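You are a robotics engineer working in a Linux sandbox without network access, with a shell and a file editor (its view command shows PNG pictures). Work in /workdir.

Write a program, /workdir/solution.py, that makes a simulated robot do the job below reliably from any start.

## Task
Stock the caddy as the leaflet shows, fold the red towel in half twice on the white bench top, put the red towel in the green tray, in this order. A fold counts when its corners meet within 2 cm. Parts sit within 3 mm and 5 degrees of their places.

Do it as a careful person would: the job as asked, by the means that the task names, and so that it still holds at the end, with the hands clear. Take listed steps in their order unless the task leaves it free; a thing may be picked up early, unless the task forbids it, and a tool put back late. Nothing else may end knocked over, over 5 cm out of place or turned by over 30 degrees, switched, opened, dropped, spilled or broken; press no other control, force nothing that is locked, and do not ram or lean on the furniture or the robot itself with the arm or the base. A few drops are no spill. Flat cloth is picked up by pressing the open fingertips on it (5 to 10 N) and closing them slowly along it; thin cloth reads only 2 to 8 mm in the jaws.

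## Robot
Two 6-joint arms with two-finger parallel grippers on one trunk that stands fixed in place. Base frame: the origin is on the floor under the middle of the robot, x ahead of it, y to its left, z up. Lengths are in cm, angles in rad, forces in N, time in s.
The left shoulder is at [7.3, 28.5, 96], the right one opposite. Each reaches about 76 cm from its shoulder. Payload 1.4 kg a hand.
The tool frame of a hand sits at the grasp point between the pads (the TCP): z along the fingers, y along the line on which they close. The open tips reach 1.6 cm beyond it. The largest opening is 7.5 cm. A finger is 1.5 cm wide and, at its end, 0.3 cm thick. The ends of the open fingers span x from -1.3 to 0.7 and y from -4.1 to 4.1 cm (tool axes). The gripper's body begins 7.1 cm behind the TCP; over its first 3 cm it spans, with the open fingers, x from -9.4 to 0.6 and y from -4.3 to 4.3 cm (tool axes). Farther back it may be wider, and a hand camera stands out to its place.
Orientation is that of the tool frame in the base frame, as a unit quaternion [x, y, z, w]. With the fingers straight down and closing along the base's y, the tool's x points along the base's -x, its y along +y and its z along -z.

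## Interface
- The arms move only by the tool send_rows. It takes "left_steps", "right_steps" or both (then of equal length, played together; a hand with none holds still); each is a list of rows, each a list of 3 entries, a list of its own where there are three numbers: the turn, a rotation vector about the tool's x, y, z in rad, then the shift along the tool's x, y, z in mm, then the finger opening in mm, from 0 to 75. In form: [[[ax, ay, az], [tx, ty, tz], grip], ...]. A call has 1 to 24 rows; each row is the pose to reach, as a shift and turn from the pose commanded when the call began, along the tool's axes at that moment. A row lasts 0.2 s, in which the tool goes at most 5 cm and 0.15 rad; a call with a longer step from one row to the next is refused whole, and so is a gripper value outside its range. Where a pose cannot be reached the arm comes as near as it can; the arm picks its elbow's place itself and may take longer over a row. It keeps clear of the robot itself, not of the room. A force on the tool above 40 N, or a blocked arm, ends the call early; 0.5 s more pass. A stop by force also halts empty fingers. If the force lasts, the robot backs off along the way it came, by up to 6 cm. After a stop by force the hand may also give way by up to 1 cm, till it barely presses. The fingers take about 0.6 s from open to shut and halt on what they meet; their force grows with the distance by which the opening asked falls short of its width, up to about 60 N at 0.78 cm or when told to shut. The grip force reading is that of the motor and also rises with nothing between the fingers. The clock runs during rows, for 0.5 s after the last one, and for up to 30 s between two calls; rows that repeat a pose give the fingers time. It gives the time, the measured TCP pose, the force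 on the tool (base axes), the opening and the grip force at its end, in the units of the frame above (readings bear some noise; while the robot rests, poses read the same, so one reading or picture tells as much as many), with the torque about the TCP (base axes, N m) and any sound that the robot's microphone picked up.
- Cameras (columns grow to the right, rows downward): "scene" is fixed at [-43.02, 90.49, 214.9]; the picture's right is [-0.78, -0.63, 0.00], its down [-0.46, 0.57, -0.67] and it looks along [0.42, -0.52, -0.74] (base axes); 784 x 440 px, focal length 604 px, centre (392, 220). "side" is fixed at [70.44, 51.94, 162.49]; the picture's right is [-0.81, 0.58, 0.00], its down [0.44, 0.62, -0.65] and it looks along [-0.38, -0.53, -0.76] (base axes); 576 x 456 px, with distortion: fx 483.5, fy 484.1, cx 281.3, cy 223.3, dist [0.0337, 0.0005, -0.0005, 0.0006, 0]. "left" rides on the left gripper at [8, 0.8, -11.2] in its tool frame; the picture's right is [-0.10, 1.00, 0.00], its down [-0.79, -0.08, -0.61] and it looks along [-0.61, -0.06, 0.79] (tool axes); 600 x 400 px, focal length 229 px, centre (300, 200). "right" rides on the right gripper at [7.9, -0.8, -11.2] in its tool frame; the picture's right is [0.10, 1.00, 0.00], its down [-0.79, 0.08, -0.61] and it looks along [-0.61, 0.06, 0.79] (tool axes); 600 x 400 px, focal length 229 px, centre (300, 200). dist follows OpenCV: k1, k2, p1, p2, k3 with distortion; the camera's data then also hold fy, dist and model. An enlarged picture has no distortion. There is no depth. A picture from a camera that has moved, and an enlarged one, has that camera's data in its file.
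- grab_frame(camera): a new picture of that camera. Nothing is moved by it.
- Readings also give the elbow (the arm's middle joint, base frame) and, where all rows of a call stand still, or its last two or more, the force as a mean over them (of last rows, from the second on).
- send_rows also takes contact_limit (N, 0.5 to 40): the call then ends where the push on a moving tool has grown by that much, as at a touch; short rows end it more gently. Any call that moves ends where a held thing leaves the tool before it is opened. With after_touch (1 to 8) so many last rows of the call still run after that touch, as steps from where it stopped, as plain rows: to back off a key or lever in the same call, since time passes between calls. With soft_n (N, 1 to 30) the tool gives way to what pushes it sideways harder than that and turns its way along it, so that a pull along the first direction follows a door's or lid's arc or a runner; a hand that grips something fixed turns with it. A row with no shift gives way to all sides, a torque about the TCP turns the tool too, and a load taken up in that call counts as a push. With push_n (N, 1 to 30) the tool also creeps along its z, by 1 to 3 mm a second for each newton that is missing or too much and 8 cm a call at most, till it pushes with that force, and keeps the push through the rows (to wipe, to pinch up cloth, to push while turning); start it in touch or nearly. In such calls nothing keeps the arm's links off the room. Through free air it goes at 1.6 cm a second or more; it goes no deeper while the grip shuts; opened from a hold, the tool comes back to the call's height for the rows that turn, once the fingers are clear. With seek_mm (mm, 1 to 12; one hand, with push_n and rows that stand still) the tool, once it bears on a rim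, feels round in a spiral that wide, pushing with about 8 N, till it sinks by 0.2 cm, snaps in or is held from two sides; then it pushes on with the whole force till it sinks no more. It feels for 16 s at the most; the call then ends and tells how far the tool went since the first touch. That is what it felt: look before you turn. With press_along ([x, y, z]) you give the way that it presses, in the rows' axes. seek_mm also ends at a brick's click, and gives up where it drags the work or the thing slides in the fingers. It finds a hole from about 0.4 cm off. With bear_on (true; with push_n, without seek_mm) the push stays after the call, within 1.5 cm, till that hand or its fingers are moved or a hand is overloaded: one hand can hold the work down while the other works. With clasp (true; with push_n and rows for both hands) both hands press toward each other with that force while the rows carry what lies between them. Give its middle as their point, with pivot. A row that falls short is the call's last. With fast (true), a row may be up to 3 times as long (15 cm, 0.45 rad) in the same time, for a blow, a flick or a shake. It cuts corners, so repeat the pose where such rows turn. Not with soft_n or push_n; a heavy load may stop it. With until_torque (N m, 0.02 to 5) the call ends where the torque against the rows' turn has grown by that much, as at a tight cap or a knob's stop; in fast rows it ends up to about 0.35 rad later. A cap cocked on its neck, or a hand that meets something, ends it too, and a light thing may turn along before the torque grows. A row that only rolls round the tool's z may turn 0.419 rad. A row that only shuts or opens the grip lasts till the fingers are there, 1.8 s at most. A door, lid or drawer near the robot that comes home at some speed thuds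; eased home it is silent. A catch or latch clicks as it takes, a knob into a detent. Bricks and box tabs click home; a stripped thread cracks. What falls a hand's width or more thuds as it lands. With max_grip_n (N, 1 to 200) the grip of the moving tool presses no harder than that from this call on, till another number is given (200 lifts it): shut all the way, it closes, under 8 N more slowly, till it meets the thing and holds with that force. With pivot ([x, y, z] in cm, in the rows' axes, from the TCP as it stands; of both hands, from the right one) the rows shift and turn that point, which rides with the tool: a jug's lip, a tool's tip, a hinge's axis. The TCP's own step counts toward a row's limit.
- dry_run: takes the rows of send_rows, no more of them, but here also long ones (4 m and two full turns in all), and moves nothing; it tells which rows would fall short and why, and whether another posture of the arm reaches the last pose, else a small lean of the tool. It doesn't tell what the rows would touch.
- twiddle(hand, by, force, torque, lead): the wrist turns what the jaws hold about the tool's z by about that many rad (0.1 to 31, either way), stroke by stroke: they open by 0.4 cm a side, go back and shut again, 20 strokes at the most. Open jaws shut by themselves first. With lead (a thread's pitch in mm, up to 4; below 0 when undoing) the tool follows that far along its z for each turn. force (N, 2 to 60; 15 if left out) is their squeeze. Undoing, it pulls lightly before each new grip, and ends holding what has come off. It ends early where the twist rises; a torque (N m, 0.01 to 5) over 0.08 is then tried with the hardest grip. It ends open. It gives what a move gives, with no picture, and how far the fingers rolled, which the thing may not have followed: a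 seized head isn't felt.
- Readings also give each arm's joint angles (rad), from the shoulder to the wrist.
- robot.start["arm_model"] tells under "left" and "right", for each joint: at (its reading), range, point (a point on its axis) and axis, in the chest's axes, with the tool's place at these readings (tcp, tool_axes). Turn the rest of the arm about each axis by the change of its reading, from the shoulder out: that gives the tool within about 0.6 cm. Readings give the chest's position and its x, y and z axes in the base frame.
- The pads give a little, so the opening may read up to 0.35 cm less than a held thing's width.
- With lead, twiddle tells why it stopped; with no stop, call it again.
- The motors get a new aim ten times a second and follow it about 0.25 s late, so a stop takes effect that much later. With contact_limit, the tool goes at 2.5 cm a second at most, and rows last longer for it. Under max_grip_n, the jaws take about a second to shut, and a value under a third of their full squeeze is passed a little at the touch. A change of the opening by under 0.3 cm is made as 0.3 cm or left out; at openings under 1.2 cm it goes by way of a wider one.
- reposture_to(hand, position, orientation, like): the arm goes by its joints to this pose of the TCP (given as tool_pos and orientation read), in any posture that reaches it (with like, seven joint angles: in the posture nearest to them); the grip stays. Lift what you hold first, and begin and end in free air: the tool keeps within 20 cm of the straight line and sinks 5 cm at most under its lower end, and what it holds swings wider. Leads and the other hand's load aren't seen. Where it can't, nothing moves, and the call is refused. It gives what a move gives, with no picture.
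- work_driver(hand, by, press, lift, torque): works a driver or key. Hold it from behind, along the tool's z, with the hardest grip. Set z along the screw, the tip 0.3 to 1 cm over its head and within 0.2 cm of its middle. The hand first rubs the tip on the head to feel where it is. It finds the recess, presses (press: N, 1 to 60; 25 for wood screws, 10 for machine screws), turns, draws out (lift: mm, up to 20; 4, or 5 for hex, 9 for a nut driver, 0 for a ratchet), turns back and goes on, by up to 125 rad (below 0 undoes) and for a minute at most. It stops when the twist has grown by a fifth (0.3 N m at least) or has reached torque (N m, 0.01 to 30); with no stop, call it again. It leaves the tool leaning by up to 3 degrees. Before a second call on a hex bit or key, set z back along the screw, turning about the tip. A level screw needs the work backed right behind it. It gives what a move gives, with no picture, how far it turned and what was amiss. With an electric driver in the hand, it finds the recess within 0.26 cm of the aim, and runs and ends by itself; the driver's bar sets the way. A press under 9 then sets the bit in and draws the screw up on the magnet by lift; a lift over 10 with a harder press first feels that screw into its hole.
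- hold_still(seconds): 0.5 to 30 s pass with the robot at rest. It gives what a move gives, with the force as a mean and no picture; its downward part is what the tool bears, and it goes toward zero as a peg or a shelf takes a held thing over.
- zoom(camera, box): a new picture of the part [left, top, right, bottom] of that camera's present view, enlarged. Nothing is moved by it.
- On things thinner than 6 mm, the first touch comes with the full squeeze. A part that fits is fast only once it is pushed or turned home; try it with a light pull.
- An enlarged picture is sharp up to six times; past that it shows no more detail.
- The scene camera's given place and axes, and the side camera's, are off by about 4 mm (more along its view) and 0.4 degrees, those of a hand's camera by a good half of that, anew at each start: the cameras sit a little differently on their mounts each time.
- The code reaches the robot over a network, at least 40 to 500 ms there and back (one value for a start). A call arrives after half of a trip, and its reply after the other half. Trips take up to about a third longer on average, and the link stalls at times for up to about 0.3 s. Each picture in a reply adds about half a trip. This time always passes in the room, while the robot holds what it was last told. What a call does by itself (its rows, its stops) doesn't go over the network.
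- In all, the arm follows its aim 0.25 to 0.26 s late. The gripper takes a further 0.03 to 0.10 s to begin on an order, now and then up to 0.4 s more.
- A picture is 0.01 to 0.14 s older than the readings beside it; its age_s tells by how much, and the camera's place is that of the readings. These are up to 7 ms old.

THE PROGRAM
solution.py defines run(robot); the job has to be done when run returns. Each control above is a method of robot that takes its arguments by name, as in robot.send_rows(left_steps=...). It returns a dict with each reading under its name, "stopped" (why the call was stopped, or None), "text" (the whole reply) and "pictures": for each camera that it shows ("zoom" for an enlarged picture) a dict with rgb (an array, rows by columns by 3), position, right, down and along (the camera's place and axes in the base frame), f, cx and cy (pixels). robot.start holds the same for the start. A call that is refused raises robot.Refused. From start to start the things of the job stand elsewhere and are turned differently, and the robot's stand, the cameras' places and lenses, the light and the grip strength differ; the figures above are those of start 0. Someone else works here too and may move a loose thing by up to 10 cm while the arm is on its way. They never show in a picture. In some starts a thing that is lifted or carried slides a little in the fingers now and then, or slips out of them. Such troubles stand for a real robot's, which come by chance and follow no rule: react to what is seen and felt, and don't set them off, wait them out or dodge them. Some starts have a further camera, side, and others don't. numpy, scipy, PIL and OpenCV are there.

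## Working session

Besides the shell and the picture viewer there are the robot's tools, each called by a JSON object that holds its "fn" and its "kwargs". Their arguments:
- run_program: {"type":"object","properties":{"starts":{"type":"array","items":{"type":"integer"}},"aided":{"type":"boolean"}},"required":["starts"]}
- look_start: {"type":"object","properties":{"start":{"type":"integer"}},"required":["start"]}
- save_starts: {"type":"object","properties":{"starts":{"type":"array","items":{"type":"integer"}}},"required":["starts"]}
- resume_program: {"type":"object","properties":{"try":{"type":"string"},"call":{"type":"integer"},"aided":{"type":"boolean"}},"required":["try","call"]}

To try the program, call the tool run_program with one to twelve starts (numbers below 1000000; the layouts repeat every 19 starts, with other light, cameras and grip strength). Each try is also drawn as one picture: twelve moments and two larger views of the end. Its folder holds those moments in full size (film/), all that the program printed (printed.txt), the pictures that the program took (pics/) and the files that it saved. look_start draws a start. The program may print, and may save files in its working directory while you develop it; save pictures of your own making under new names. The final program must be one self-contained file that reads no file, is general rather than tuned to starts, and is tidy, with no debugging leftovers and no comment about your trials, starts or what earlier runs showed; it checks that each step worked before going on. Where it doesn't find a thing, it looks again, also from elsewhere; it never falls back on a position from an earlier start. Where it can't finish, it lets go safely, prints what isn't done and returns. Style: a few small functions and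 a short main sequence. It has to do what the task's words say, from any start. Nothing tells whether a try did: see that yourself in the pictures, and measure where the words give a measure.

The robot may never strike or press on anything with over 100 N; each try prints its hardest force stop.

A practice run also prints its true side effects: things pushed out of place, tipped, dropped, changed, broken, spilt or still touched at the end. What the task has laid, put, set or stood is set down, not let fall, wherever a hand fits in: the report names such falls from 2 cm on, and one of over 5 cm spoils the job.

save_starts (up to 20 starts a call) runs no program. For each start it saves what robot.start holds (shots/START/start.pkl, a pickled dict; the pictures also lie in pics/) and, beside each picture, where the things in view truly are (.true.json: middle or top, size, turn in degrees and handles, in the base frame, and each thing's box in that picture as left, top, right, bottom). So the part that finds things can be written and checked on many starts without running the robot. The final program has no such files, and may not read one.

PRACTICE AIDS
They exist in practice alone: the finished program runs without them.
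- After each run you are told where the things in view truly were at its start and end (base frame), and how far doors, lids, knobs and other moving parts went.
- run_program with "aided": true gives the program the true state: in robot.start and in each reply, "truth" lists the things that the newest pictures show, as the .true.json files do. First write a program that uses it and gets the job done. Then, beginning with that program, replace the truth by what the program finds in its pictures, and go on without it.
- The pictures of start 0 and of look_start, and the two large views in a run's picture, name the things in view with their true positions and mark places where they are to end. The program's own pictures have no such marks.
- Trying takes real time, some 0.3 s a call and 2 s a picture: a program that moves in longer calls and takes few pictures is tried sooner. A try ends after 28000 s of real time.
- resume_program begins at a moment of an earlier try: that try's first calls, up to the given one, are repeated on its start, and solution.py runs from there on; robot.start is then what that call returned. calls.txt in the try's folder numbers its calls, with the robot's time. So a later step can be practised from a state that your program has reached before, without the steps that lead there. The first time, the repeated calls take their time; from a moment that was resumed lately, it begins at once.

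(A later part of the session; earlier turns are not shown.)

```bash
cd /workdir; cat src/j_towel.py; cat dev/e10.py
```

```text
# ---------------------------------------------------------------- folding the towel

GRIP_IN = 5.0
VAR = dict(tilt=22, crease=14.5, near=25.5, lean=6, open=5.8, slack=0)


class Site:
    """The free part of the bench: how near the robot a thing may lie, and where the caddy and the tray leave room."""

    def __init__(self, rig):
        self.right = caddy_bounds(rig)[:, 1].max()
        self.tray = find_tray(rig)
        self.left = min(self.tray.outline[:, 1].min(), self.right + 52)
        self.y = (self.left + self.right) / 2
        self.near = max(bench_edge(rig, self.y) + 3.5, 24.5)
        self.spreads = 0


def abreast(x, y, lift, width, yaw, lean=0.0):
    """Both hands' poses for carrying cloth between them."""
    return {hand: holding(hand, (x, y + side * width / 2), lift, -side * yaw, side * lean) for hand, side in SIDE.items()}


def span(rig):
    return norm(tips(rig, "left") - tips(rig, "right"))


def take_corner(rig, hand, cloth, corner):
    """Pinch the cloth just inside a corner, after a closer look. The tilt keeps the fingers off folds farther in. Returns the spot."""
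    inward = unit(cloth.middle - corner)
    yaw = np.clip(heading(inward), -50, 50) if inward[0] > 0 else np.clip(heading(inward), -90, 90)
    tilt = VAR["tilt"] if hand == "left" else 4
    hover(rig, {hand: (corner + 1.2 * inward, yaw, tilt)}, 3.8)
    off = see_towel(rig, hand, 0.4, corner).outline - corner
    tip = off[(off @ inward + 0.4 * norm(off, axis=1)).argmin()]
    if norm(tip) > 4:
        raise Failed("the towel's corner is not where it was")
    spot = corner + tip + 1.2 * inward, yaw, tilt
    pinch(rig, {hand: spot})
    return spot


def take_side(rig, cloth, corners):
    """Pinch the right corner, draw it away until the other hand has room, and pinch the left one. Returns the hands' spots."""
    xy, yaw, tilt = take_corner(rig, "right", cloth, corners["right"])
    away = xy - corners["left"]
    xy = xy + unit(away) * max(27 - norm(away), 0)
    xy[0] = max(xy[0], 27)
    carry(rig, [at_spots({"right": (xy, yaw, tilt)}, 7)], 8)
    return {"right": (xy, yaw, tilt), "left": take_corner(rig, "left", cloth, corners["left"])}


def long_side(site, cloth):
    """The corners by which to lift the towel: the near ones, unless those lie too close to the robot or have not served."""
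    if cloth.area > 0.7 * LONG * SHORT:
        return cloth.corners(-1 if min(corner[0] for corner in cloth.corners(-1).values()) > VAR["near"] else 1)
    return cloth.other_corners() if site.spreads else cloth.near_corners()


def spread(rig, site, cloth):
    """Lift the towel by two corners, draw it taut and drag it down flat toward the robot."""
    spots = take_side(rig, cloth, long_side(site, cloth))
    x, across = max(site.near + 9, 35), unit(spots["left"][0] - spots["right"][0])
    width, yaw = max(27, span(rig) - 2), 45 if abs(spots["left"][1]) < 70 else 70
    middle = np.array([max(x - 2, (spots["left"][0] + spots["right"][0])[0] / 2), site.y])
    wide = {hand: (middle + SIDE[hand] * across * width / 2, *spot[1:]) for hand, spot in spots.items()}
    carry(rig, [at_spots(spots, 8), at_spots(wide, 17), abreast(x, site.y, 31, max(33, width), yaw)], 11)
    site.spreads += 1
    while span(rig) < 37.5:
        width = span(rig)
        carry(rig, [abreast(x, site.y, 31, width + 1.4, yaw)], 5)
        if span(rig) < width + 0.7:
            break
    width, far = span(rig) - 0.8, min(site.near + 35.5, 71)
    way = [(far + 2, 30.5), (far - 4, 26), (site.near + 20, 20), (site.near + 10, 9.5), (site.near + 3.5, 3.5), (site.near, 1.2)]
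    carry(rig, [abreast(x, site.y, lift, width, yaw) for x, lift in way], 11)
    let_go(rig, SIDE, 3, (-1.5, 0))
    return np.array([site.near + SHORT / 2, site.y])


def lies_flat(cloth, slack):
    """Whether the towel lies open with its long sides across, its short sides straight and shortened by no more than the slack."""
    far, near = [cloth.far_corner(side) for side in SIDE.values()], cloth.corners(-1).values()
    square = all(abs(back @ inward) < 0.22 and norm(cloth.along(tip, back, 17) - tip - 17 * back) < 0.9
                 and SHORT - slack < norm(other - tip) < SHORT + 2 for (tip, back, inward), other in zip(far, near))
    return square and abs(norm(far[0][0] - far[1][0]) - LONG) < 1.6 and cloth.area > 0.88 * LONG * SHORT


def crease_spot(cloth, hand):
    """The spot just inside the middle of the open towel's short side."""
    tip, back, _ = cloth.far_corner(SIDE[hand])
    middle = cloth.along(tip, back, VAR["crease"])
    inward = SIDE[hand] * np.array([-back[1], back[0]])
    return middle + 1.8 * inward, heading(inward), 4


def fold_open(rig, site, cloth):
    """The first fold: lift the towel by its middle line, so that the halves hang even, and lay it down with the crease near."""
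    spots = {hand: crease_spot(cloth, hand) for hand in SIDE}
    hover(rig, spots, 4.5)
    closer = {hand: crease_spot(see_towel(rig, hand, 0.4, spots[hand][0]), hand) for hand in SIDE}
    if max(norm(closer[hand][0] - spots[hand][0]) for hand in SIDE) > 2:
        raise Failed("the towel is not where it was")
    pinch(rig, closer)
    x, end = (closer["left"][0] + closer["right"][0])[0] / 2, max(site.near + 2, 31.5)
    y, width = site.left - LONG / 2 - 1.7, LONG - 3.6
    carry(rig, [abreast(x, y, lift, width, 90) for lift in (8, 17)], 8)
    way = [(20, 16, 0), (17, 12, 0), (10, 8, 0.3), (5.5, 4.7, 0.7), (2.5, 3.2, 1), (0, 1.6, 1)]
    carry(rig, [abreast(end + ahead, y, lift, width, 90, lean * 35) for ahead, lift, lean in way], 9)
    let_go(rig, SIDE, 4.5, (-4, 0))
    return np.array([end + SHORT / 4, y])


def take_end(rig, hand, cloth, level, lean, opening, least, slack=0.0):
    """Nip all layers of the folded towel at its end on the hand's side, near the loose corners."""
    for closer in (False, True):
        tip, back, inward = cloth.far_corner(SIDE[hand])
        edge = cloth.along(tip, back, GRIP_IN)
        if not closer:
            rig.opening[hand] = opening
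            travel(rig, {other: astride(hand, edge, inward, lean, opening, -1, 15) if other == hand else parked(other) for other in SIDE})
            cloth = see_towel(rig, hand, level, edge)
    nip(rig, hand, edge, inward, lean, opening, slack)
    if rig.width(hand) < least:
        unhand(rig, hand, -inward)
        raise Failed("the fingers do not hold all layers")
    return tips(rig, hand)[:2]


def fold_strip(rig, site, cloth):
    """The second fold: draw the strip within the right hand's reach and lay its right end on its left."""
    def over(xy, lift, lean):
        return {"right": holding("right", xy, lift, 0, lean, 3)}

    def target():
        tip, back, inward = see_towel(rig, "right", 1.0, tips(rig, "right")).far_corner(1, 0.3)
        return tip + (GRIP_IN + 0.6) * back, inward

    x, y = take_end(rig, "right", cloth, 0.8, VAR["lean"], VAR["open"], 0.58, VAR["slack"])
    carry(rig, [over((x, y + 1), 5, 6), over((x, y + 3), 14, 4), over((x, y - 1), 21, 1), over((x, site.right + 2.5), 24, 0)], 8)
    end, inward = target()
    if abs(end[0] - x) > 5 or inward[1] > -0.9:
        raise Failed("the strip does not lie straight")
    way = [(21, 17, 0), (15, 14.5, -9), (10, 10, -18), (6.5, 6, -27), (4.5, 3.4, -30)]
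    carry(rig, [over(end + short * inward, lift, lean) for short, lift, lean in way], 8)
    lay_end(rig, end, inward)
    return end + inward * LONG / 4 - (2, 0)


def lay_end(rig, end, inward):
    carry(rig, [{"right": holding("right", end + (VAR["open"] - 2) * inward, 2.5, 0, -30, 3)}], 4)
    unhand(rig, "right", -inward)


def fold_towel(rig, site):
    """Do whatever step the towel's shape calls for until it lies folded twice. Returns it as seen then."""
    middle = np.array([site.near + SHORT / 2, site.y])
    for _ in range(7):
        cloth = find_towel(rig, middle)
        if cloth.measures((LONG / 2, SHORT / 2), 3):
            return cloth
        step = fold_strip if cloth.measures((LONG, SHORT / 2), 2.5) else fold_open if lies_flat(cloth, 1.2 if site.spreads < 3 else 5) else spread
        try:
            middle = step(rig, site, cloth)
        except Failed:
            middle = cloth.middle
            set_down(rig)
    raise Failed("the towel is not folded")


def set_down(rig):
    """Lower whatever cloth the hands hold to the bench, let go of it and rise."""
    hands = [hand for hand in SIDE if rig.opening[hand] == 0]
    if hands:
        rig.move({hand: [raised(rig.at(hand), min(rig.at(hand)[2, 3], BENCH + 7))] for hand in hands}, 10)
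        let_go(rig, hands)
    rise(rig, SIDE)


def lay_in_tray(rig, site, cloth):
    """Carry the folded towel by its loose end and lay it along the tray, fold first."""
    def over(xy, lift, yaw, lean):
        return {"left": holding("left", xy, lift, yaw, lean)}

    tray = find_tray(rig)
    x, y = take_end(rig, "left", cloth, 1.5, 12, 7.0, 0.95)
    carry(rig, [over((x, y - 1), 5, 0, -10), over((x, y - 6), 12, 0, -5), over((x, y - 11), 25, 0, 0)], 8)
    along, aside = ray(tray.yaw), ray(tray.yaw + 90)
    end = tray.middle - 6.3 * along + (SHORT / 4 - GRIP_IN + 0.8) * aside
    way = [(19.5, 24.5, 0), (19, 18.5, 0), (14, 12.6, -8), (7.1, 6.7, -20), (2.5, 3.8, -28), (0, 2.2, -28)]
    stages = [over(end + ahead * along, lift, tray.yaw + 90, lean) for ahead, lift, lean in way]
    carry(rig, [over((tips(rig, "left")[:2] + end + 16 * along) / 2, 26, 45, 0), stages[0]], 12)
    carry(rig, stages[1:], 8)
    rig.grip(["left"], [1.3, 2.2, 3.2])
    rig.shift(["left"], [(*(-1.5 * along), 4)], 6)
    overlook(rig, tray.middle, ["left"])
    packet = see_towel(rig, "left", 1.8, tray.middle)
    return packet.measures((LONG / 2, SHORT / 2), 3) and norm(packet.middle - tray.middle) < 4
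def tcorn(rig):
    t=[t for t in rig.now.get('truth') or [] if t['name']=='red towel']
    if t: rig.tw=t[0]
    return apply(rig.off,rig.tw['own_corners']) if hasattr(rig,'tw') else np.zeros((4,3))
def spread_of(C): return max(norm((a-b)[:2]) for a in C for b in C)
def rel(C): return ' '.join('(%.1f %.1f %.1f)'%(*(c-C.mean(0))[:2],c[2]-74) for c in C)
def report(rig,tag):
    C=tcorn(rig);rig.say(tag,'w',rig.width('left'),rig.width('right'),' | '.join(' '.join('%.1f'%v for v in c) for c in C),getattr(rig,'tw',{}).get('lies_open'),getattr(rig,'tw',{}).get('top_z'),'tips',*[tips(rig,h).round(1) for h in SIDE if rig.opening[h]<7.4]);return C
def stage(fn):
    f=globals()[fn]
    def g(rig,*a,**k):
        rig.tag=fn;rig.say('>',fn)
        try: r=f(rig,*a,**k)
        except Failed as e: rig.say('FAIL',fn,e);raise
        C=report(rig,'<'+fn);rig.tag='after '+fn
        if fn=='fold_open': rig.say('F1',VAR['crease'],(C[1]-C[0]).round(1),(C[2]-C[3]).round(1))
        if fn=='fold_strip': rig.say('F2 %.1f'%spread_of(C),rig.var,rel(C),'dT',(C[2:].mean(0)-C[:2].mean(0))[:2]);zooms(rig,C,'zoom2');post(rig)
        if fn=='lay_in_tray': rig.say('END %.1f'%spread_of(C),r,rel(C),'K',C.mean(0)[:2]-rig.trayc);zooms(rig,C,'zoom3')
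        return r
    globals()[fn]=g
def zooms(rig,C,tag):
    m=np.r_[C.mean(0)[:2],75];rig.tag=tag
    for turn,tilt,z in ((0,8,92),(-25,35,88)):
        try: travel(rig,{'right':parked('right'),'left':viewpoint('left',m,turn,tilt,z)});rig.look('left',grid(m[0]+np.array([-6,6]),m[1]+np.array([-6,6]),[75]).reshape(-1,3))
        except Failed: pass
for fn in ('spread','fold_open','fold_strip','lay_in_tray'): stage(fn)
def _ft(r,rig,middle):
    C=tcorn(rig);rig.say('SEE area %.0f'%r.area,r.size,'yaw %.1f'%r.yaw,r.middle,r.whole,'flat',lies_flat(r,1.2),[round(float(norm(r.corners(1)[h]-r.corners(-1)[h])),1) for h in SIDE],'far',*[r.far_corner(s)[0]-C[k,:2] for s,k in((1,1),(-1,2))])
wrap('find_towel',None,_ft)
wrap('find_tray',None,lambda r,rig:rig.say('TRAY',r.middle-rig.trayc,r.size,round(r.yaw,1),r.whole))
wrap('bench_edge',_tag('edge'),lambda r,rig,y:rig.say('EDGE',round(r,1),round(rig.B[0]-37.5,1)))
#,None,lambda r,rig,sp:rig.say('SBS',*[np.r_[v[0],v[1:]].round(1) for v in (r or {}).values()]))
def _pb(rig,spots,*a):
    C=report(rig,'  prepinch')
    if rig.tag=='spread': rig.say('  aim',[round(float(np.degrees(np.arcsin(-rig.at(h)[2,0])))) for h in spots],*[(int(k),v[0]-C[k,:2]) for v in spots.values() for k in [norm(C[:,:2]-v[0],axis=1).argmin()]])
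    else: rig.say('  aim',*[round(float((spots[h][0]-C[k,:2])@unit(np.array([1,-1])*(C[1]-C[2])[[1,0]])),2) for h,k in(('left',1),('right',2))])
wrap('pinch',_pb,lambda r,rig,*a:report(rig,'  pinched'))
wrap('nip',lambda rig,hand,edge,inward,*a:rig.say('  nip',edge,inward,'rel',edge-tcorn(rig)[:,:2][2]),lambda r,rig,*a:report(rig,'  nipped'))
def _cb(r,rig,stages,speed):
    if speed!=5 and speed!=15: report(rig,'  carried')
    
wrap('carry',None,_cb)
wrap('drag',lambda rig,h,w,d:d and report(rig,'  predrag'),lambda r,rig,h,w,d:d and report(rig,'  dragged'))
wrap('lay_end',lambda rig,end,inward:rig.say('  target',end-tcorn(rig)[1,:2],inward))
_nip=nip
def nip(rig,hand,edge,inward,*a):
    k=rig.var.get('tuck')
    if k and hand=='right':
        xy=edge+inward*9+[1.5,0];rig.opening[hand]=4.5;P=at_spots({hand:(xy,0,4)},.4);carry(rig,[at_spots({hand:(xy,0,4)},5)],15);press(rig,P,1.5);report(rig,'  pretuck')
        rig.grip([hand],list(np.linspace(4.5,4.5-k,6)[1:])+[4.5-k]);report(rig,'  tucked');rig.shift([hand],[UP*5],7);report(rig,'  lifted');rig.opening[hand]=a[1]
    _nip(rig,hand,edge,inward,*a)
def post(rig):
    C=tcorn(rig);e=(C[2]-C[3])[1];rig.tag='post'
    if e<1.3 or spread_of(C)>5: return
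    xy=C[3,:2]+[-3,-5];hover(rig,{'right':(xy,0,4)},1.0);press(rig,at_spots({'right':(xy,0,4)},1.0),.8);drag(rig,'right',np.array([0,1.]),e-.5);rig.shift(['right'],[UP*6],7);rise(rig,['right'])
    C=report(rig,'posted');rig.say('F2b %.1f'%spread_of(C),'by %.1f'%(e-.5),rel(C))
def run(robot):
    rig=Rig(robot);s=layout(robot);i=ST.index(s) if s in ST else 0
    rig.var=[dict(slack=1.5,lean=2),dict(tuck=2.),dict(slack=1.5),dict(slack=2.2,lean=0),dict(tuck=3.),dict(open=4.6)][i%6];VAR.update(rig.var,tilt=[22,32][i//2%2],crease=[14.5,14.0][i//6])
    try:
        rig.tag='find';find_caddy(rig);rig.tag='cal';calibrate(rig)
        rig.off=rig.caddy()@inv(standing(np.add(TAB[s]['B'],[-8.5,-37.5]),0,77));rig.say('layout',s,VAR,rig.off[:2,3])
        rig.B=apply(rig.off,[*TAB[s]['B'],74])[:2];rig.trayc=rig.B+[-17,36]
        try: stock_caddy(rig);rig.say('STOCKED')
        except Failed as e: rig.say('FAILED',e)
        rig.extra=dict(off=rig.off);rig.tag='site';site=Site(rig);rig.tag='start';rig.say('DONE',lay_in_tray(rig,site,fold_towel(rig,site)))
    except Exception: rig.say(traceback.format_exc())
ST=[18,2,1,5,10,9,13,16,17,7,0,15]
```

```bash
cd /workdir; cat src/c_rig.py src/h_patch.py
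```

```text
# ---------------------------------------------------------------- the robot

# What the pictures have to show: each arm's joint offsets, foot and camera mount; the fixed cameras' places;
# the play that differs from one picture to the next; and the caddy's place and turn.
SPREAD = {"left": [0.015, 0.015, 0.015, 0.04, 0.03, 0.05] + [0.008] * 3 + [0.4] * 3 + [0.004] * 3 + [0.2] * 3,
          "scene": [0.007] * 3 + [0.4, 0.4, 0.8], "play": [0.003] * 3 + [0.07] * 3, "caddy": [5.0, 5.0, 10.0]}
SPREAD.update(right=SPREAD["left"], side=SPREAD["scene"])
ENDS = np.cumsum([len(v) for v in SPREAD.values()])
PART = {name: slice(end - len(SPREAD[name]), end) for name, end in zip(SPREAD, ENDS)}


class Calibration:
    """A Kalman filter for the gap between the readings and the truth, fed with pictures of the caddy."""

    def __init__(self, mounts):
        self.mounts = mounts
        self.errors = np.zeros(ENDS[-1])
        self.doubt = np.diag(np.concatenate(list(SPREAD.values())) ** 2)

    def reset(self, part, value=0.0):
        self.errors[PART[part]] = value
        self.doubt[PART[part]] = self.doubt[:, PART[part]] = 0
        self.doubt[PART[part], PART[part]] = np.diag(np.square(SPREAD[part]))

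    def true_tool(self, hand, read, errors=None):
        e = (self.errors if errors is None else errors)[PART[hand]]
        q = joints(hand, read)
        return nudged(FOOT[hand], e[6:12]) @ forward(q + e[:6]) @ inv(FOOT[hand] @ forward(q)) @ read

    def read_tool(self, hand, true):
        read = true
        for _ in range(3):
            read = read @ inv(self.true_tool(hand, read)) @ true
        return read

    def camera(self, name, read, errors=None):
        e = self.errors if errors is None else errors
        if name in SIDE:
            read = self.true_tool(name, read @ inv(self.mounts[name]), e) @ self.mounts[name]
        return nudged(read, e[PART[name]][-6:] + e[PART["play"]])

    def caddy(self, errors=None):
        x, y, yaw = (self.errors if errors is None else errors)[PART["caddy"]]
        return standing((x, y), yaw, BENCH + CADDY[2])

    def learn(self, view, guess=None, nudge=0.0):
        """Fit the pockets' rims, which may have been nudged, and learn from it. Returns the share of edges that fit."""
        def seen(errors):
            return inv(self.camera(view.camera, view.read, errors)) @ self.caddy(errors)

        self.reset("play")
        self.doubt[PART["caddy"], PART["caddy"]] += np.diag(np.square([nudge, nudge, 3 * nudge]))
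        view.T, before = self.camera(view.camera, view.read), seen(self.errors)
        H = np.stack([twist(inv(before) @ seen(self.errors + d)) / 1e-4 for d in 1e-4 * np.eye(ENDS[-1])], 1)
        prior = H @ self.doubt @ H.T
        x, left, share = fit_outline(view, rims_outline(POCKETS), self.caddy(), prior, 0.45, guess)
        if share > 0.3:
            gain = self.doubt @ H.T @ inv(prior)
            self.errors += gain @ x
            self.doubt -= gain @ (prior - left) @ gain.T
            view.T = self.caddy() @ inv(nudged(before, x))
            self.reset("play")
        return share


class Rig(Calibration):
    """The robot, moved and read in true poses."""

    def __init__(self, robot):
        self.robot, self.now, self.lenses = robot, robot.start, robot.start["pictures"]
        super().__init__({hand: inv(self.read(hand)) @ camera_pose(self.lenses[hand]) for hand in SIDE})
        self.opening = {hand: 7.5 for hand in SIDE}
        self.whites = {}

    def read(self, hand):
        return pose(self.now[hand + "_tool_pos"], Rotation.from_quat(self.now[hand + "_orientation"]).as_matrix())

    def at(self, hand):
        return self.true_tool(hand, self.read(hand))

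    def width(self, hand):
        return self.now[hand + "_width"]

    def holds(self, hand):
        return self.opening[hand] == 0 and self.width(hand) > 0.13

    def send(self, paths, openings=None, **options):
        """Play each hand's poses, the first being where it is. Returns why it stopped, if it did.

        Rows count from the last command, so whatever the arm hangs behind that is made up for on the way.
        """
        rows = {}
        for hand, path in paths.items():
            grips = [self.opening[hand]] * len(path) if openings is None else openings
            rows[hand + "_steps"] = [row(twist(inv(path[0]) @ T), grip) for T, grip in zip(path[1:], grips)]
            self.opening[hand] = grips[-1]
        self.now = self.robot.send_rows(**rows, **options)
        return self.now["stopped"]

    def route(self, goals, speed, by_joints):
        """Each hand's poses row by row, and for each row how many of the goals are behind it."""
        paths, passed = {hand: [self.read(hand)] for hand in goals}, [0]
        for k, targets in enumerate(zip(*goals.values())):
            legs = {hand: leg(hand, paths[hand][-1], self.read_tool(hand, T), by_joints) for hand, T in zip(goals, targets)}
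            steps = np.array([twist(inv(at(t)) @ at(t + 0.1)) for at in legs.values() for t in np.arange(10) / 10])
            count = int(10 * max(norm(steps[:, :3], axis=1).max() / 0.13, norm(steps[:, 3:], axis=1).max() * 5 / speed))
            for hand, at in legs.items():
                paths[hand] += [at(t) for t in np.linspace(0, 1, count + 2)[1:]]
            passed += [k] * count + [k + 1]
        return {hand: path[:25] for hand, path in paths.items()}, passed[:25]

    def move(self, goals, speed=18.0, by_joints=False):
        """Take the hands through their true poses together, in straight lines or joint by joint. Returns what stopped them."""
        laden = [hand for hand in goals if self.holds(hand)]
        for _ in range(20):
            paths, passed = self.route(goals, speed, by_joints)
            stopped = self.send(paths)
            misses = np.max([[apart(self.read(hand), T) for T in path] for hand, path in paths.items()], 0)
            if not all(map(self.holds, laden)):
                return "the held thing has slipped out"
            if stopped and "left the tool" not in stopped:
                return stopped
            fell_short = not stopped and misses[-1] > 4
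            if fell_short and by_joints and misses[0] < 1:
                break
            by_joints = by_joints or fell_short
            goals = {hand: poses[passed[misses[:-1].argmin() if stopped or fell_short else -1]:] for hand, poses in goals.items()}
            if not any(goals.values()):
                return None
        return "the way is blocked"

    def shift(self, hands, offsets, speed):
        """Take the hands through these offsets from where they are."""
        return self.move({hand: [shifted(self.at(hand), by) for by in offsets] for hand in hands}, speed)

    def grip(self, hands, openings, **options):
        return self.send({hand: [np.eye(4)] * (len(openings) + 1) for hand in hands}, openings, **options)

    def picture(self, camera, points):
        lens = self.lenses[camera]
        size = np.array(lens["rgb"].shape[1::-1])
        if points is None and camera in SIDE:
            return self.robot.grab_frame(camera=camera)["pictures"][camera]
        box = [0, 0, *(size - 1)]
        if points is not None:
            read = self.read(camera) @ self.mounts[camera] if camera in SIDE else camera_pose(lens)
            p = apply(inv(self.camera(camera, read)), points).reshape(-1, 3)
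            uv = np.clip([lens["cx"], lens["cy"]] + lens["f"] * p[:, :2] / np.maximum(p[:, 2:], 0.5), 0, size)
            half = size / 2 * np.clip((np.ptp(uv, axis=0) / size).max() * 1.1, 0.2, 0.99)
            middle = np.clip((uv.min(0) + uv.max(0)) / 2, half + 0.5, size - half - 0.5)
            box = [*(middle - half), *(middle + half)]
        return self.robot.zoom(camera=camera, box=[float(v) for v in box])["pictures"]["zoom"]

    def look(self, camera, points=None):
        """A picture from a camera that is at rest, enlarged round the points if any are given."""
        if camera in SIDE and joints(camera, self.read(camera))[2] < 0.9:
            self.now = self.robot.hold_still(seconds=2)
        for _ in range(4):
            picture = self.picture(camera, points)
            if camera not in SIDE or apart(self.read(camera) @ self.mounts[camera], camera_pose(picture), 25) < 0.2:
                break
            self.now = self.robot.hold_still(seconds=1)
        return self.view(camera, picture)

    def view(self, camera, picture):
        view = View(camera, picture, self.camera(camera, camera_pose(picture)), self.whites.get(camera))
        self.whites[camera] = view.white
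        if camera in SIDE:
            view.hide_hand(inv(self.mounts[camera]), self.width(camera))
        return view


def row(step, opening):
    return [step[:3].tolist(), (10 * step[3:]).tolist(), 10 * float(opening)]


def leg(hand, start, end, by_joints):
    """The way from one pose to another, which leans if the joints' ranges call for that, as a function of its share done."""
    with suppress(Failed):
        end = within_reach(hand, end, slacks=[0.03])
    if not by_joints:
        step = twist(inv(start) @ end)
        return lambda t: nudged(start, t * step)
    a, b = joints(hand, start), joints(hand, end)
    return lambda t: FOOT[hand] @ forward(a + t * (b - a))


# ---------------------------------------------------------------- seeing the towel and the tray

LONG, SHORT = 41.7, 29.2


class Patch:
    """The outline, on a level over the bench, of a large thing near a place that has a colour. Near views count most."""

    def __init__(self, views, colour, level, middle, span=36):
        axis, shares, weights = np.linspace(-span, span, 601), [], []
        plan = grid(middle[0] + axis, middle[1] + axis, [BENCH + level])[:, :, 0]
        for view in views:
            uv = view.project(plan)
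            shares.append(cv2.morphologyEx(view.sample(view.like(colour), uv), cv2.MORPH_CLOSE, np.ones((5, 5))))
            inside = np.clip(cv2.distanceTransform(np.uint8(view.clear(uv)), cv2.DIST_L2, 3) / 25 - 0.1, 0, 1)
            weights.append(inside ** 2 * (40 / norm(plan - view.T[:3, 3], axis=2)) ** 8)
        seen = np.sum(weights, 0)
        contours, _ = cv2.findContours(np.uint8(np.sum(np.multiply(shares, weights), 0) > 0.5 * seen), cv2.RETR_EXTERNAL, cv2.CHAIN_APPROX_NONE)
        j, i = max(contours, default=np.zeros((1, 1, 2), int),
                   key=lambda ring: cv2.contourArea(ring) / (25 - min(cv2.pointPolygonTest(ring, (300, 300), True), 0)))[:, 0].T
        self.outline = plan[i, j, :2].astype(np.float32)
        self.area = cv2.contourArea(self.outline)
        if self.area < 8:
            raise Failed(f"the {colour} is not to be seen")
        self.whole = not ndimage.maximum_filter(seen < 0.02, 9, mode="constant", cval=True)[i, j].any()
        middle, size, yaw = cv2.minAreaRect(self.outline)
        self.middle, self.size = np.array(middle), np.array(sorted(size))
        self.yaw = (yaw + 90 * (size[1] > size[0]) + 90) % 180 - 90

    def measures(self, sides, slack):
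        """Whether it is a rectangle with about these sides."""
        return bool((abs(self.size - sorted(sides)) < slack).all() and self.area > 0.86 * self.size.prod())

    def along(self, corner, way, distance):
        """The outline's point at a distance from a corner, most nearly in a direction."""
        off = self.outline - corner
        return self.outline[(unit(off) @ way - abs(norm(off, axis=1) - distance)).argmax()]

    def far_corner(self, side, ahead=1.0):
        """The corner away from the robot on the left or right, and the directions of its edges: back, and inward."""
        tip = self.outline[(self.outline @ (ahead, side)).argmax()]
        back, inward = (unit(self.along(tip, way, 11) - self.along(tip, way, 1.5)) for way in ((-1, 0), (0, -side)))
        return tip, back, inward

    def corners(self, ahead):
        """The far pair (ahead is 1) or the near pair (-1) of an open towel's corners, for each hand."""
        return {hand: self.outline[(self.outline @ (ahead, side)).argmax()] for hand, side in SIDE.items()}

    def near_corners(self):
        """The ends of the side that faces the robot, for each hand."""
        ring = cv2.approxPolyDP(cv2.convexHull(self.outline), 0.5, True)[:, 0]
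        k = (np.roll(ring, 1, 0) - ring)[:, 1].argmax()
        return {"left": ring[k - 1], "right": ring[k]}

    def other_corners(self):
        """The corners, other than the near pair, that are most likely the ends of a long side, for each hand."""
        ring = cv2.approxPolyDP(cv2.convexHull(self.outline[self.outline[:, 0] < 64]), 1.2, True)[:, 0]
        sharp = 1 + (unit(np.roll(ring, 1, 0) - ring) * unit(np.roll(ring, -1, 0) - ring)).sum(1)
        near = np.array(list(self.near_corners().values()))

        def promise(i, j):
            length, tried = norm(ring[i] - ring[j]), norm(ring[[i, j]] - near) < 5
            return length * (length < LONG + 2) - 30 * tried + 6 * min(sharp[i], sharp[j], 1) + np.random.normal(0, 1.5)

        pairs = [(i, j) for i in range(len(ring)) for j in range(len(ring)) if ring[i, 1] > ring[j, 1]]
        return dict(zip(SIDE, ring[list(max(pairs, key=lambda pair: promise(*pair)))]))


def bench_views(rig, hands):
    views = [rig.look(hand) for hand in hands]
    for view in views:
        hide_stock(rig, view, POCKETS)
    return views


def see_towel(rig, hand, level, middle):
    return Patch(bench_views(rig, [hand]), "towel", level, middle)


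def overlook(rig, middle, hands):
    """Bring the hands' cameras over a place and park the other hand."""
    targets = {hand: np.r_[middle + (-4, 11 * SIDE[hand] * (len(hands) - 1)), BENCH] for hand in hands}
    rig.opening.update(left=7.5, right=7.5)
    travel(rig, {hand: viewpoint(hand, targets[hand], -0.4 * bearing(hand, targets[hand]), 8, 103) if hand in hands
                 else parked(hand) for hand in SIDE})


def search(rig, colour, level, hands, places):
    """Look for a patch at these places in turn, and go on looking round it until all of it has been seen."""
    for middle in places:
        views = []
        try:
            for aside in ((0, 0), (6, 0), (-5, 0), (0, 7), (0, -7)):
                overlook(rig, np.clip(np.add(middle, aside), (28, -25), (62, 60)), hands)
                views += bench_views(rig, hands)
                patch = Patch(views, colour, level, middle)
                middle = patch.middle
                if patch.whole:
                    break
            if patch.area > 150:
                return patch
        except Failed:
            continue
    raise Failed(f"the {colour} is not to be seen")


def find_towel(rig, middle):
    return search(rig, "towel", 0.5, SIDE, [middle, (35, 15), (55, -10), (55, 25)])


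def find_tray(rig):
    return search(rig, "tray", 3.5, ["left"], [(45, 40), (35, 55), (58, 25), (35, 15)])


def bench_edge(rig, y):
    """How far ahead the bench begins: at a straight border with the bare top behind it, or else under the robot's plate."""
    overlook(rig, np.array([32, y]), SIDE)
    xs, borders = np.arange(20, 46, 0.2), []
    for view in map(rig.look, SIDE):
        uv = view.project(grid(xs, y + np.arange(-24, 25), [BENCH])[:, :, 0])
        tones, seen = view.sample(view.tones, uv), ndimage.minimum_filter1d(view.clear(uv), 13, 0)
        step = np.minimum(norm(ndimage.gaussian_filter1d(tones, 1.5, 0, order=1), axis=2), 0.04)
        borders.append(((step * seen)[:-6] * (norm(tones[6:], axis=2) < 0.4)).mean(1))
    border = np.max(borders, 0)
    return xs[border.argmax() * (border.max() > 0.012)]
```

```bash
cd /workdir; cat src/d_items.py src/e_survey.py
```

```text
# ---------------------------------------------------------------- the things to stock

# Round things as cylinders from the label up, each (radius, bottom, top, coloured, rounding of the top edge).
# A wax block as half its thickness, half its length and its height.
ZINC = [(1.3, 1.35, 3.5, True, 0), (1.27, 4.7, 7.1, True, 0.2)]
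STACKS = {"spray": [(1.75, 1.95, 7.4, True, 0), (1.085, 8.74, 10.9, False, 0.24)],
          "lotion": [(2.25, 2.44, 8.6, True, 0), (1.28, 10.22, 12.0, False, 0.24)],
          "horn": [(2.0, 1.74, 6.3, True, 0), (0.76, 7.6, 9.1, False, 0), (1.78, 12.48, 12.5, True, 0.02)],
          "yellow": ZINC, "blue": ZINC, "green": ZINC, "pink": ZINC}
WAX, WAX_BAND, WAX_ROUND = (1.11, 4.1, 5.5), 2.37, 0.42
GRIP_HEIGHT = {"spray": 6.6, "lotion": 7.7, "horn": 6.1, "grey": 4.9, "teal": 4.9,
               "yellow": 6.0, "blue": 6.0, "green": 6.0, "pink": 6.0}


def thickness(name):
    return 2 * (STACKS[name][0][0] if name in STACKS else WAX[0])


def height(name):
    return STACKS[name][-1][2] if name in STACKS else WAX[2]


def gap(points, T, half, radius, top):
    """How far points are from an upright box with rounded edges."""
    p = apply(inv(T), points)
    flat = abs(p[..., :2]) - half
    both = np.stack([norm(np.maximum(flat, 0), axis=-1) + np.minimum(flat.max(-1), 0) - radius, p[..., 2] - top], -1)
    return norm(np.maximum(both, 0), axis=-1) + np.minimum(both.max(-1), 0)


def solids(name, T):
    if name in STACKS:
        return [(T, (0, 0), radius, min(top + 0.9, height(name))) for radius, _, top, *_ in STACKS[name]]
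    return [(T, WAX[:2], 0, WAX[2])]


def round_outline(name, eye):
    """The edges of a round thing that are seen from a place in its frame."""
    parts = []
    for radius, bottom, top, coloured, rounding in STACKS[name]:
        colour, flank = name if coloured else None, np.degrees(np.arccos(min(radius / norm(eye[:2]), 1)))
        levels = np.linspace(bottom, top - rounding, 8 if parts else 16)
        N = np.repeat(np.c_[ray(heading(eye) + np.array([-flank, flank])), [0, 0]], len(levels), 0)
        sides = colour, segments(radius * N + np.tile(levels, 2)[:, None] * UP, UP), N
        N = np.c_[ray(heading(eye) + np.linspace(-0.85, 0.85, 20) * flank), np.zeros(20)]
        hem = None if parts else name, segments(radius * N + bottom * UP, np.cross(N, UP)), np.tile(-UP, (20, 1))
        parts += [hem] if top - bottom < 1 else [sides] if parts and coloured else [sides, hem]
    N = np.c_[ray(heading(eye) + np.linspace(110, 250, 20)), np.zeros(20)]
    core = (radius - rounding) * N + (top - rounding) * UP
    return parts + [(colour, *rounded_edge(core, np.cross(N, UP), N + UP, rounding, eye))]


def rounded_edge(core, along, outward, rounding, eye):
    """The outline of an edge that is rounded about a line of points, and its normals."""
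    N = unit(np.cross(along, core - eye))
    N *= np.sign((N * outward).sum(-1, keepdims=True))
    return segments(core + rounding * N, along), N


def wax_outline(name, eye):
    """The same for a wax block: its outline, and the borders of its band on the faces in sight."""
    axes, centre = np.eye(3), UP * WAX[2] / 2
    half = np.array(WAX) - centre
    faces = [(k, s) for k in range(3) for s in (-1, 1)]
    seen = [(k, s) for k, s in faces if s * (eye - centre)[k] > half[k] - WAX_ROUND]
    parts = []
    for k, s in seen:
        for j, t in [(j, t) for j, t in faces if j != k and (j, t) not in seen]:
            i, outward = 3 - j - k, s * axes[k] + t * axes[j]
            run = np.linspace(-1, 1, int(5 * half[i]) + 2) * (half[i] - WAX_ROUND)
            core = centre + (half - WAX_ROUND) * outward + run[:, None] * axes[i]
            P, N = rounded_edge(core, axes[i], outward, WAX_ROUND, eye)
            banded = abs(core[:, 1]) < WAX_BAND
            parts += [(colour, P[which], N[which]) for colour, which in ((name, banded), (None, ~banded)) if which.any()]
        for t in (-1, 1) if k != 1 and s * (eye - centre)[k] > half[k] + 2 else ():
            run = np.linspace(-1, 1, 10)[:, None] * (half[2 - k] - WAX_ROUND) * axes[2 - k]
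            border = centre + s * half * axes[k] + t * WAX_BAND * axes[1] + run
            parts.append((name, segments(border, axes[2 - k]), np.tile(t * axes[1], (10, 1))))
    return parts


def item_outline(name, T=np.eye(4)):
    """The outline of a thing that has the pose T in the frame to be fitted."""
    def outline(eye):
        parts = (round_outline if name in STACKS else wax_outline)(name, apply(inv(T), eye))
        return [(colour, apply(T, P), N @ T[:3, :3].T) for colour, P, N in parts]
    return outline


def hull(name, T, margin=0.0, bottom=0.0):
    """Points round a thing, from some height up."""
    if name not in STACKS:
        x, y = np.add(WAX[:2], margin)
        return apply(T, grid([-x, x], [-y, y], [bottom, WAX[2] + margin]).reshape(-1, 3))
    rings = [(STACKS[name][0][0], bottom)] + [(radius, min(top + 0.9, height(name))) for radius, _, top, *_ in STACKS[name]]
    return apply(T, [(*(radius + margin) * d, z) for radius, z in rings for d in ray(np.arange(0, 360, 20))])


def round_evidence(view, name, feet, yaw):
    """How much a round thing seems to stand at each place, and how much of it is in sight there."""
    radius, bottom, top, *_ = STACKS[name][0]
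    top = height(name) if STACKS[name] is ZINC else top
    toward = unit((view.T[:3, 3] - feet) * [1, 1, 0])
    aside = np.cross(UP, toward)

    def look(spots):
        uv = view.project(np.stack([feet + a * toward + b * aside + z * UP for a, b, z in spots], 1))
        return view.sample(view.like(name), uv).mean(1), view.clear(uv).mean(1)

    levels = np.linspace(bottom + 0.5, top - 0.3, 5)
    inner, seen = look([(a * radius, b * radius, z) for a, b in ((1, 0), (0.5, 0.7), (0.5, -0.7)) for z in levels])
    flanks, _ = look([(0, b * (radius + 0.7), z) for b in (-1, 1) for z in levels])
    ends, _ = look([(radius + 0.5, 0, 0), (-STACKS[name][-1][0] - 0.5, 0, height(name) + 0.5)])
    return inner - 0.8 * flanks - 0.4 * ends, seen


def wax_evidence(view, name, feet, yaw):
    """The same for a wax block: a coloured band between two pale ends."""
    R = standing((0, 0), yaw)[:3, :3]
    face = np.sign((view.T[:3, 3] - feet) @ R[:, 0])[:, None] * R[:, 0]

    def look(image, ys):
        spots = [feet + face * x + y * R[:, 1] + z * UP for y in ys for x, z in ((-0.5, 5.5), (0.5, 5.5), (1.1, 4.7))]
        uv = view.project(np.stack(spots, 1))
        return view.sample(image, uv).mean(1), view.clear(uv).mean(1)

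    band, seen = look(view.like(name), (-1.6, 0, 1.6))
    dark, _ = look(view.light, (-1.6, 0, 1.6))
    pale = np.minimum(*[look(view.like("pale"), (s * 2.9, s * 3.5))[0] for s in (-1, 1)])
    light = np.minimum(*[look(view.light, (s * 2.9, s * 3.5))[0] for s in (-1, 1)])
    return np.sqrt(band) * pale * np.clip((light - dark) / 0.45, 0, 1), seen


def candidates(views, name, places, count):
    """The poses among the places, well apart, at which the views show most of a thing's colours."""
    feet = np.c_[places, np.full(len(places), BENCH)]
    middle = feet + UP * 5
    feet = feet[sum(view.sample(view.like(name), view.project(middle[:, None]))[:, 0] for view in views) > 0.15]
    if not len(feet):
        return []
    yaws, scores = [0] if name in STACKS else range(0, 180, 10), []
    for yaw in yaws:
        found = np.array([(round_evidence if name in STACKS else wax_evidence)(view, name, feet, yaw) for view in views])
        weight = np.clip(found[:, 1] * 2.5 - 1.5, 0, 1)
        scores.append((found[:, 0] * weight).sum(0) / (weight.sum(0) + 0.5))
    scores, poses = np.array(scores), []
    while len(poses) < count and scores.max() > 0.1:
        k, i = np.unravel_index(scores.argmax(), scores.shape)
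        poses.append(standing(feet[i], yaws[k]))
        scores[:, norm(feet - feet[i], axis=1) < (1.3 if name in STACKS else 1.8)] = 0
    return poses


def fit_standing(view, name, T):
    """Fit a thing that stands near a pose. Returns its pose and the share of its edges that fit."""
    spread = [0.006, 0.006, 0 if name in STACKS else 0.15, 1.0, 1.0, 0.15]
    x, _, share = fit_outline(view, item_outline(name), T, np.diag(np.square(spread)), 0.7)
    F = nudged(T, x)
    middle = apply(F, UP * GRIP_HEIGHT[name])
    return standing(middle, heading(F[:, 0])), share


def in_sight(view, name, T):
    return view.clear(view.project(hull(name, T))).mean() > 0.75


def search_item(views, name, places, count=16):
    """The pose among the places at which a thing's edges fit the views best, and how well they do."""
    best = 0.0, None
    for T in candidates(views, name, places, count):
        fits = [fit_standing(view, name, T) for view in views if in_sight(view, name, T)]
        for F, _ in fits:
            alike = [(G, share) for G, share in fits if norm(G[:2, 3] - F[:2, 3]) < 0.8]
            score = sum(share for _, share in alike) / (0.5 + 0.5 * len(fits))
            best = max(best, (score, max(alike, key=lambda fit: fit[1])[0]), key=lambda option: option[0])
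        if best[0] > 0.9:
            break
    return best[::-1]


# ---------------------------------------------------------------- looking about

TRAVEL = 98.0


def bearing(hand, place):
    return heading(np.subtract(place[:2], FOOT[hand][:2, 3]))


def viewpoint(hand, target, turn, tilt, z):
    """A tool pose at height z whose camera has the target ahead of the fingers, turned and tilted as near as can be."""
    for aside in [*np.linspace(turn, 0, 5), *SIDE[hand] * np.array([20, -20, 40, -40, 60, -60])]:
        for more in range(tilt, tilt + 35 if aside else 70, 4):
            yaw = bearing(hand, target) + aside
            T = tool((0, 0, z), yaw, more)
            eye = apply(T, (8, 0, -11.2))
            ahead = (eye[2] - target[2]) * np.tan(np.radians(more + 13))
            T = shifted(T, [*(target[:2] - ahead * ray(yaw) - eye[:2]), 0])
            if reachable(hand, T):
                return T
    raise Failed(f"the {hand} hand finds no place from which to see {np.round(target)}")


def rise(rig, hands):
    """Go straight up, clear of everything."""
    low = {hand: rig.at(hand) for hand in hands if rig.at(hand)[2, 3] < TRAVEL - 2.5}
    return low and rig.move({hand: [raised(T, min(T[2, 3] + up, TRAVEL)) for up in (3, 7, 30)] for hand, T in low.items()}, 15)


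def travel(rig, goals):
    """Go over everything to these poses; hands that are in each other's way draw back and go one by one."""
    stopped = rise(rig, goals) or rig.move({hand: [T] for hand, T in goals.items()}, 22, by_joints=True)
    if stopped and len(goals) > 1:
        for hand in goals:
            travel(rig, {hand: parked(hand)})
        return any([travel(rig, {hand: T}) for hand, T in goals.items()])
    return stopped


def parked(hand):
    return tool((24, 40 * SIDE[hand], 102), 25 * SIDE[hand], 15)


def seat(rig, name, z=-POCKET_DEPTH):
    """The pose of a thing in its pocket, or with its foot at some other height over the rim."""
    return rig.caddy() @ pose((*POCKETS[name][:2], z))


def caddy_bounds(rig, scale=1.0):
    return apply(rig.caddy(), scale * grid([-9.5, 9.5], [-11, 11], [0]).reshape(-1, 3))


def find_caddy(rig, filled=()):
    """Search the bench for the caddy: with the cameras as they stand, then from other places."""
    for place in (None, (50, -35), (50, 0), (65, -45), (38, -30)):
        if place:
            target = np.array([*place, BENCH])
            travel(rig, {"left": parked("left"), "right": viewpoint("right", target, 0, 15, 101)})
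        for camera in [camera for camera in ("scene", "side", "right") if camera in rig.lenses]:
            view = rig.look(camera)
            for yaws in (range(-24, 25, 6), range(30, 331, 6)):
                T, score = search_caddy(view, filled, (52, -12), 42, yaws)
                if score > 0.45:
                    return rig.reset("caddy", [*T[:2, 3], heading(T[:, 0])])
    raise Failed("the caddy is not to be seen")


def hide_stock(rig, view, filled):
    for name in filled:
        view.hide(hull(name, seat(rig, name), 0.2, POCKET_DEPTH))


def learn_from_caddy(rig, camera, filled=(), scale=1.0):
    """Find the caddy in a new picture, whose camera may look some degrees too high or low, and learn from it."""
    view = rig.look(camera, caddy_bounds(rig, scale))
    eye, best = view.T, (-1.0, None)
    for nod in np.radians([0, 2.5, -2.5, 5, -5, 7.5, -7.5]):
        view.T = eye @ pose(turn=(nod, 0, 0))
        T, score = search_caddy(view, filled, rig.caddy()[:2, 3], 8, heading(rig.caddy()[:, 0]) + np.arange(-10.5, 11, 1.5))
        best = max(best, (score, eye @ inv(view.T) @ T), key=lambda option: option[0])
        if score > 0.6:
            break
    view.T = rig.caddy() @ inv(best[1]) @ eye
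    hide_stock(rig, view, filled)
    return best[0] > 0.3 and rig.learn(view, best[1]) > 0.3


def calibrate(rig):
    """Look at the caddy from several sides with each hand, to learn where the hands and cameras truly are."""
    views = {"right": [(0, 22, 97), (50, 18, 95), (15, 40, 95), (-35, 25, 96), (65, 30, 97)],
             "left": [(0, 40, 100), (-28, 45, 97), (-15, 30, 103)]}
    for hand, other in (("right", "left"), ("left", "right")):
        learnt = 0
        for turn, tilt, z in views[hand] + [(turn + 10, tilt, z + 4) for turn, tilt, z in views[hand]]:
            if learnt < len(views[hand]):
                travel(rig, {hand: viewpoint(hand, rig.caddy()[:3, 3], turn, tilt, z), other: parked(other)})
                learnt += learn_from_caddy(rig, hand, scale=1.0 if learnt else 1.7)
        if not learnt:
            raise Failed(f"the {hand} hand's camera does not find the caddy")
    travel(rig, {hand: parked(hand) for hand in SIDE})
    for camera in set(rig.lenses) - set(SIDE):
        learn_from_caddy(rig, camera)


def survey(rig, names):
    """Where these things stand on the bench: seen from before the caddy, and from elsewhere if need be."""
    places = grid(np.arange(16, 74, 0.5), np.arange(-72, 12, 0.5), [BENCH]).reshape(-1, 3)
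    places = places[gap(places, rig.caddy(), CADDY[:2], 0, 0) > 0.5, :2]
    views, found = [], {}
    for spots in ([(-20, 19), (-21, 1), (-20, -16)], [(-7, -20), (-14, -6), (-6, 22)], [(-26, -12), (-26, 14), (-12, 32)]):
        for spot in spots:
            target = np.r_[np.maximum(rig.caddy()[:2, 3] + spot, [24, -60]), BENCH]
            travel(rig, {"right": viewpoint("right", target, -0.6 * bearing("right", target), 8, 100)})
            views.append(rig.look("right"))
        for name in sorted(names, key=lambda name: name == "grey"):
            if found.get(name, (None, 0))[1] < 0.8:
                T, score = found[name] = search_item(views, name, places)
                places = places[norm(places - T[:2, 3], axis=1) > 3.5] if score >= 0.8 else places
        if min(score for _, score in found.values()) >= 0.8:
            break
    return {name: T for name, (T, score) in found.items() if score > 0.55}
```

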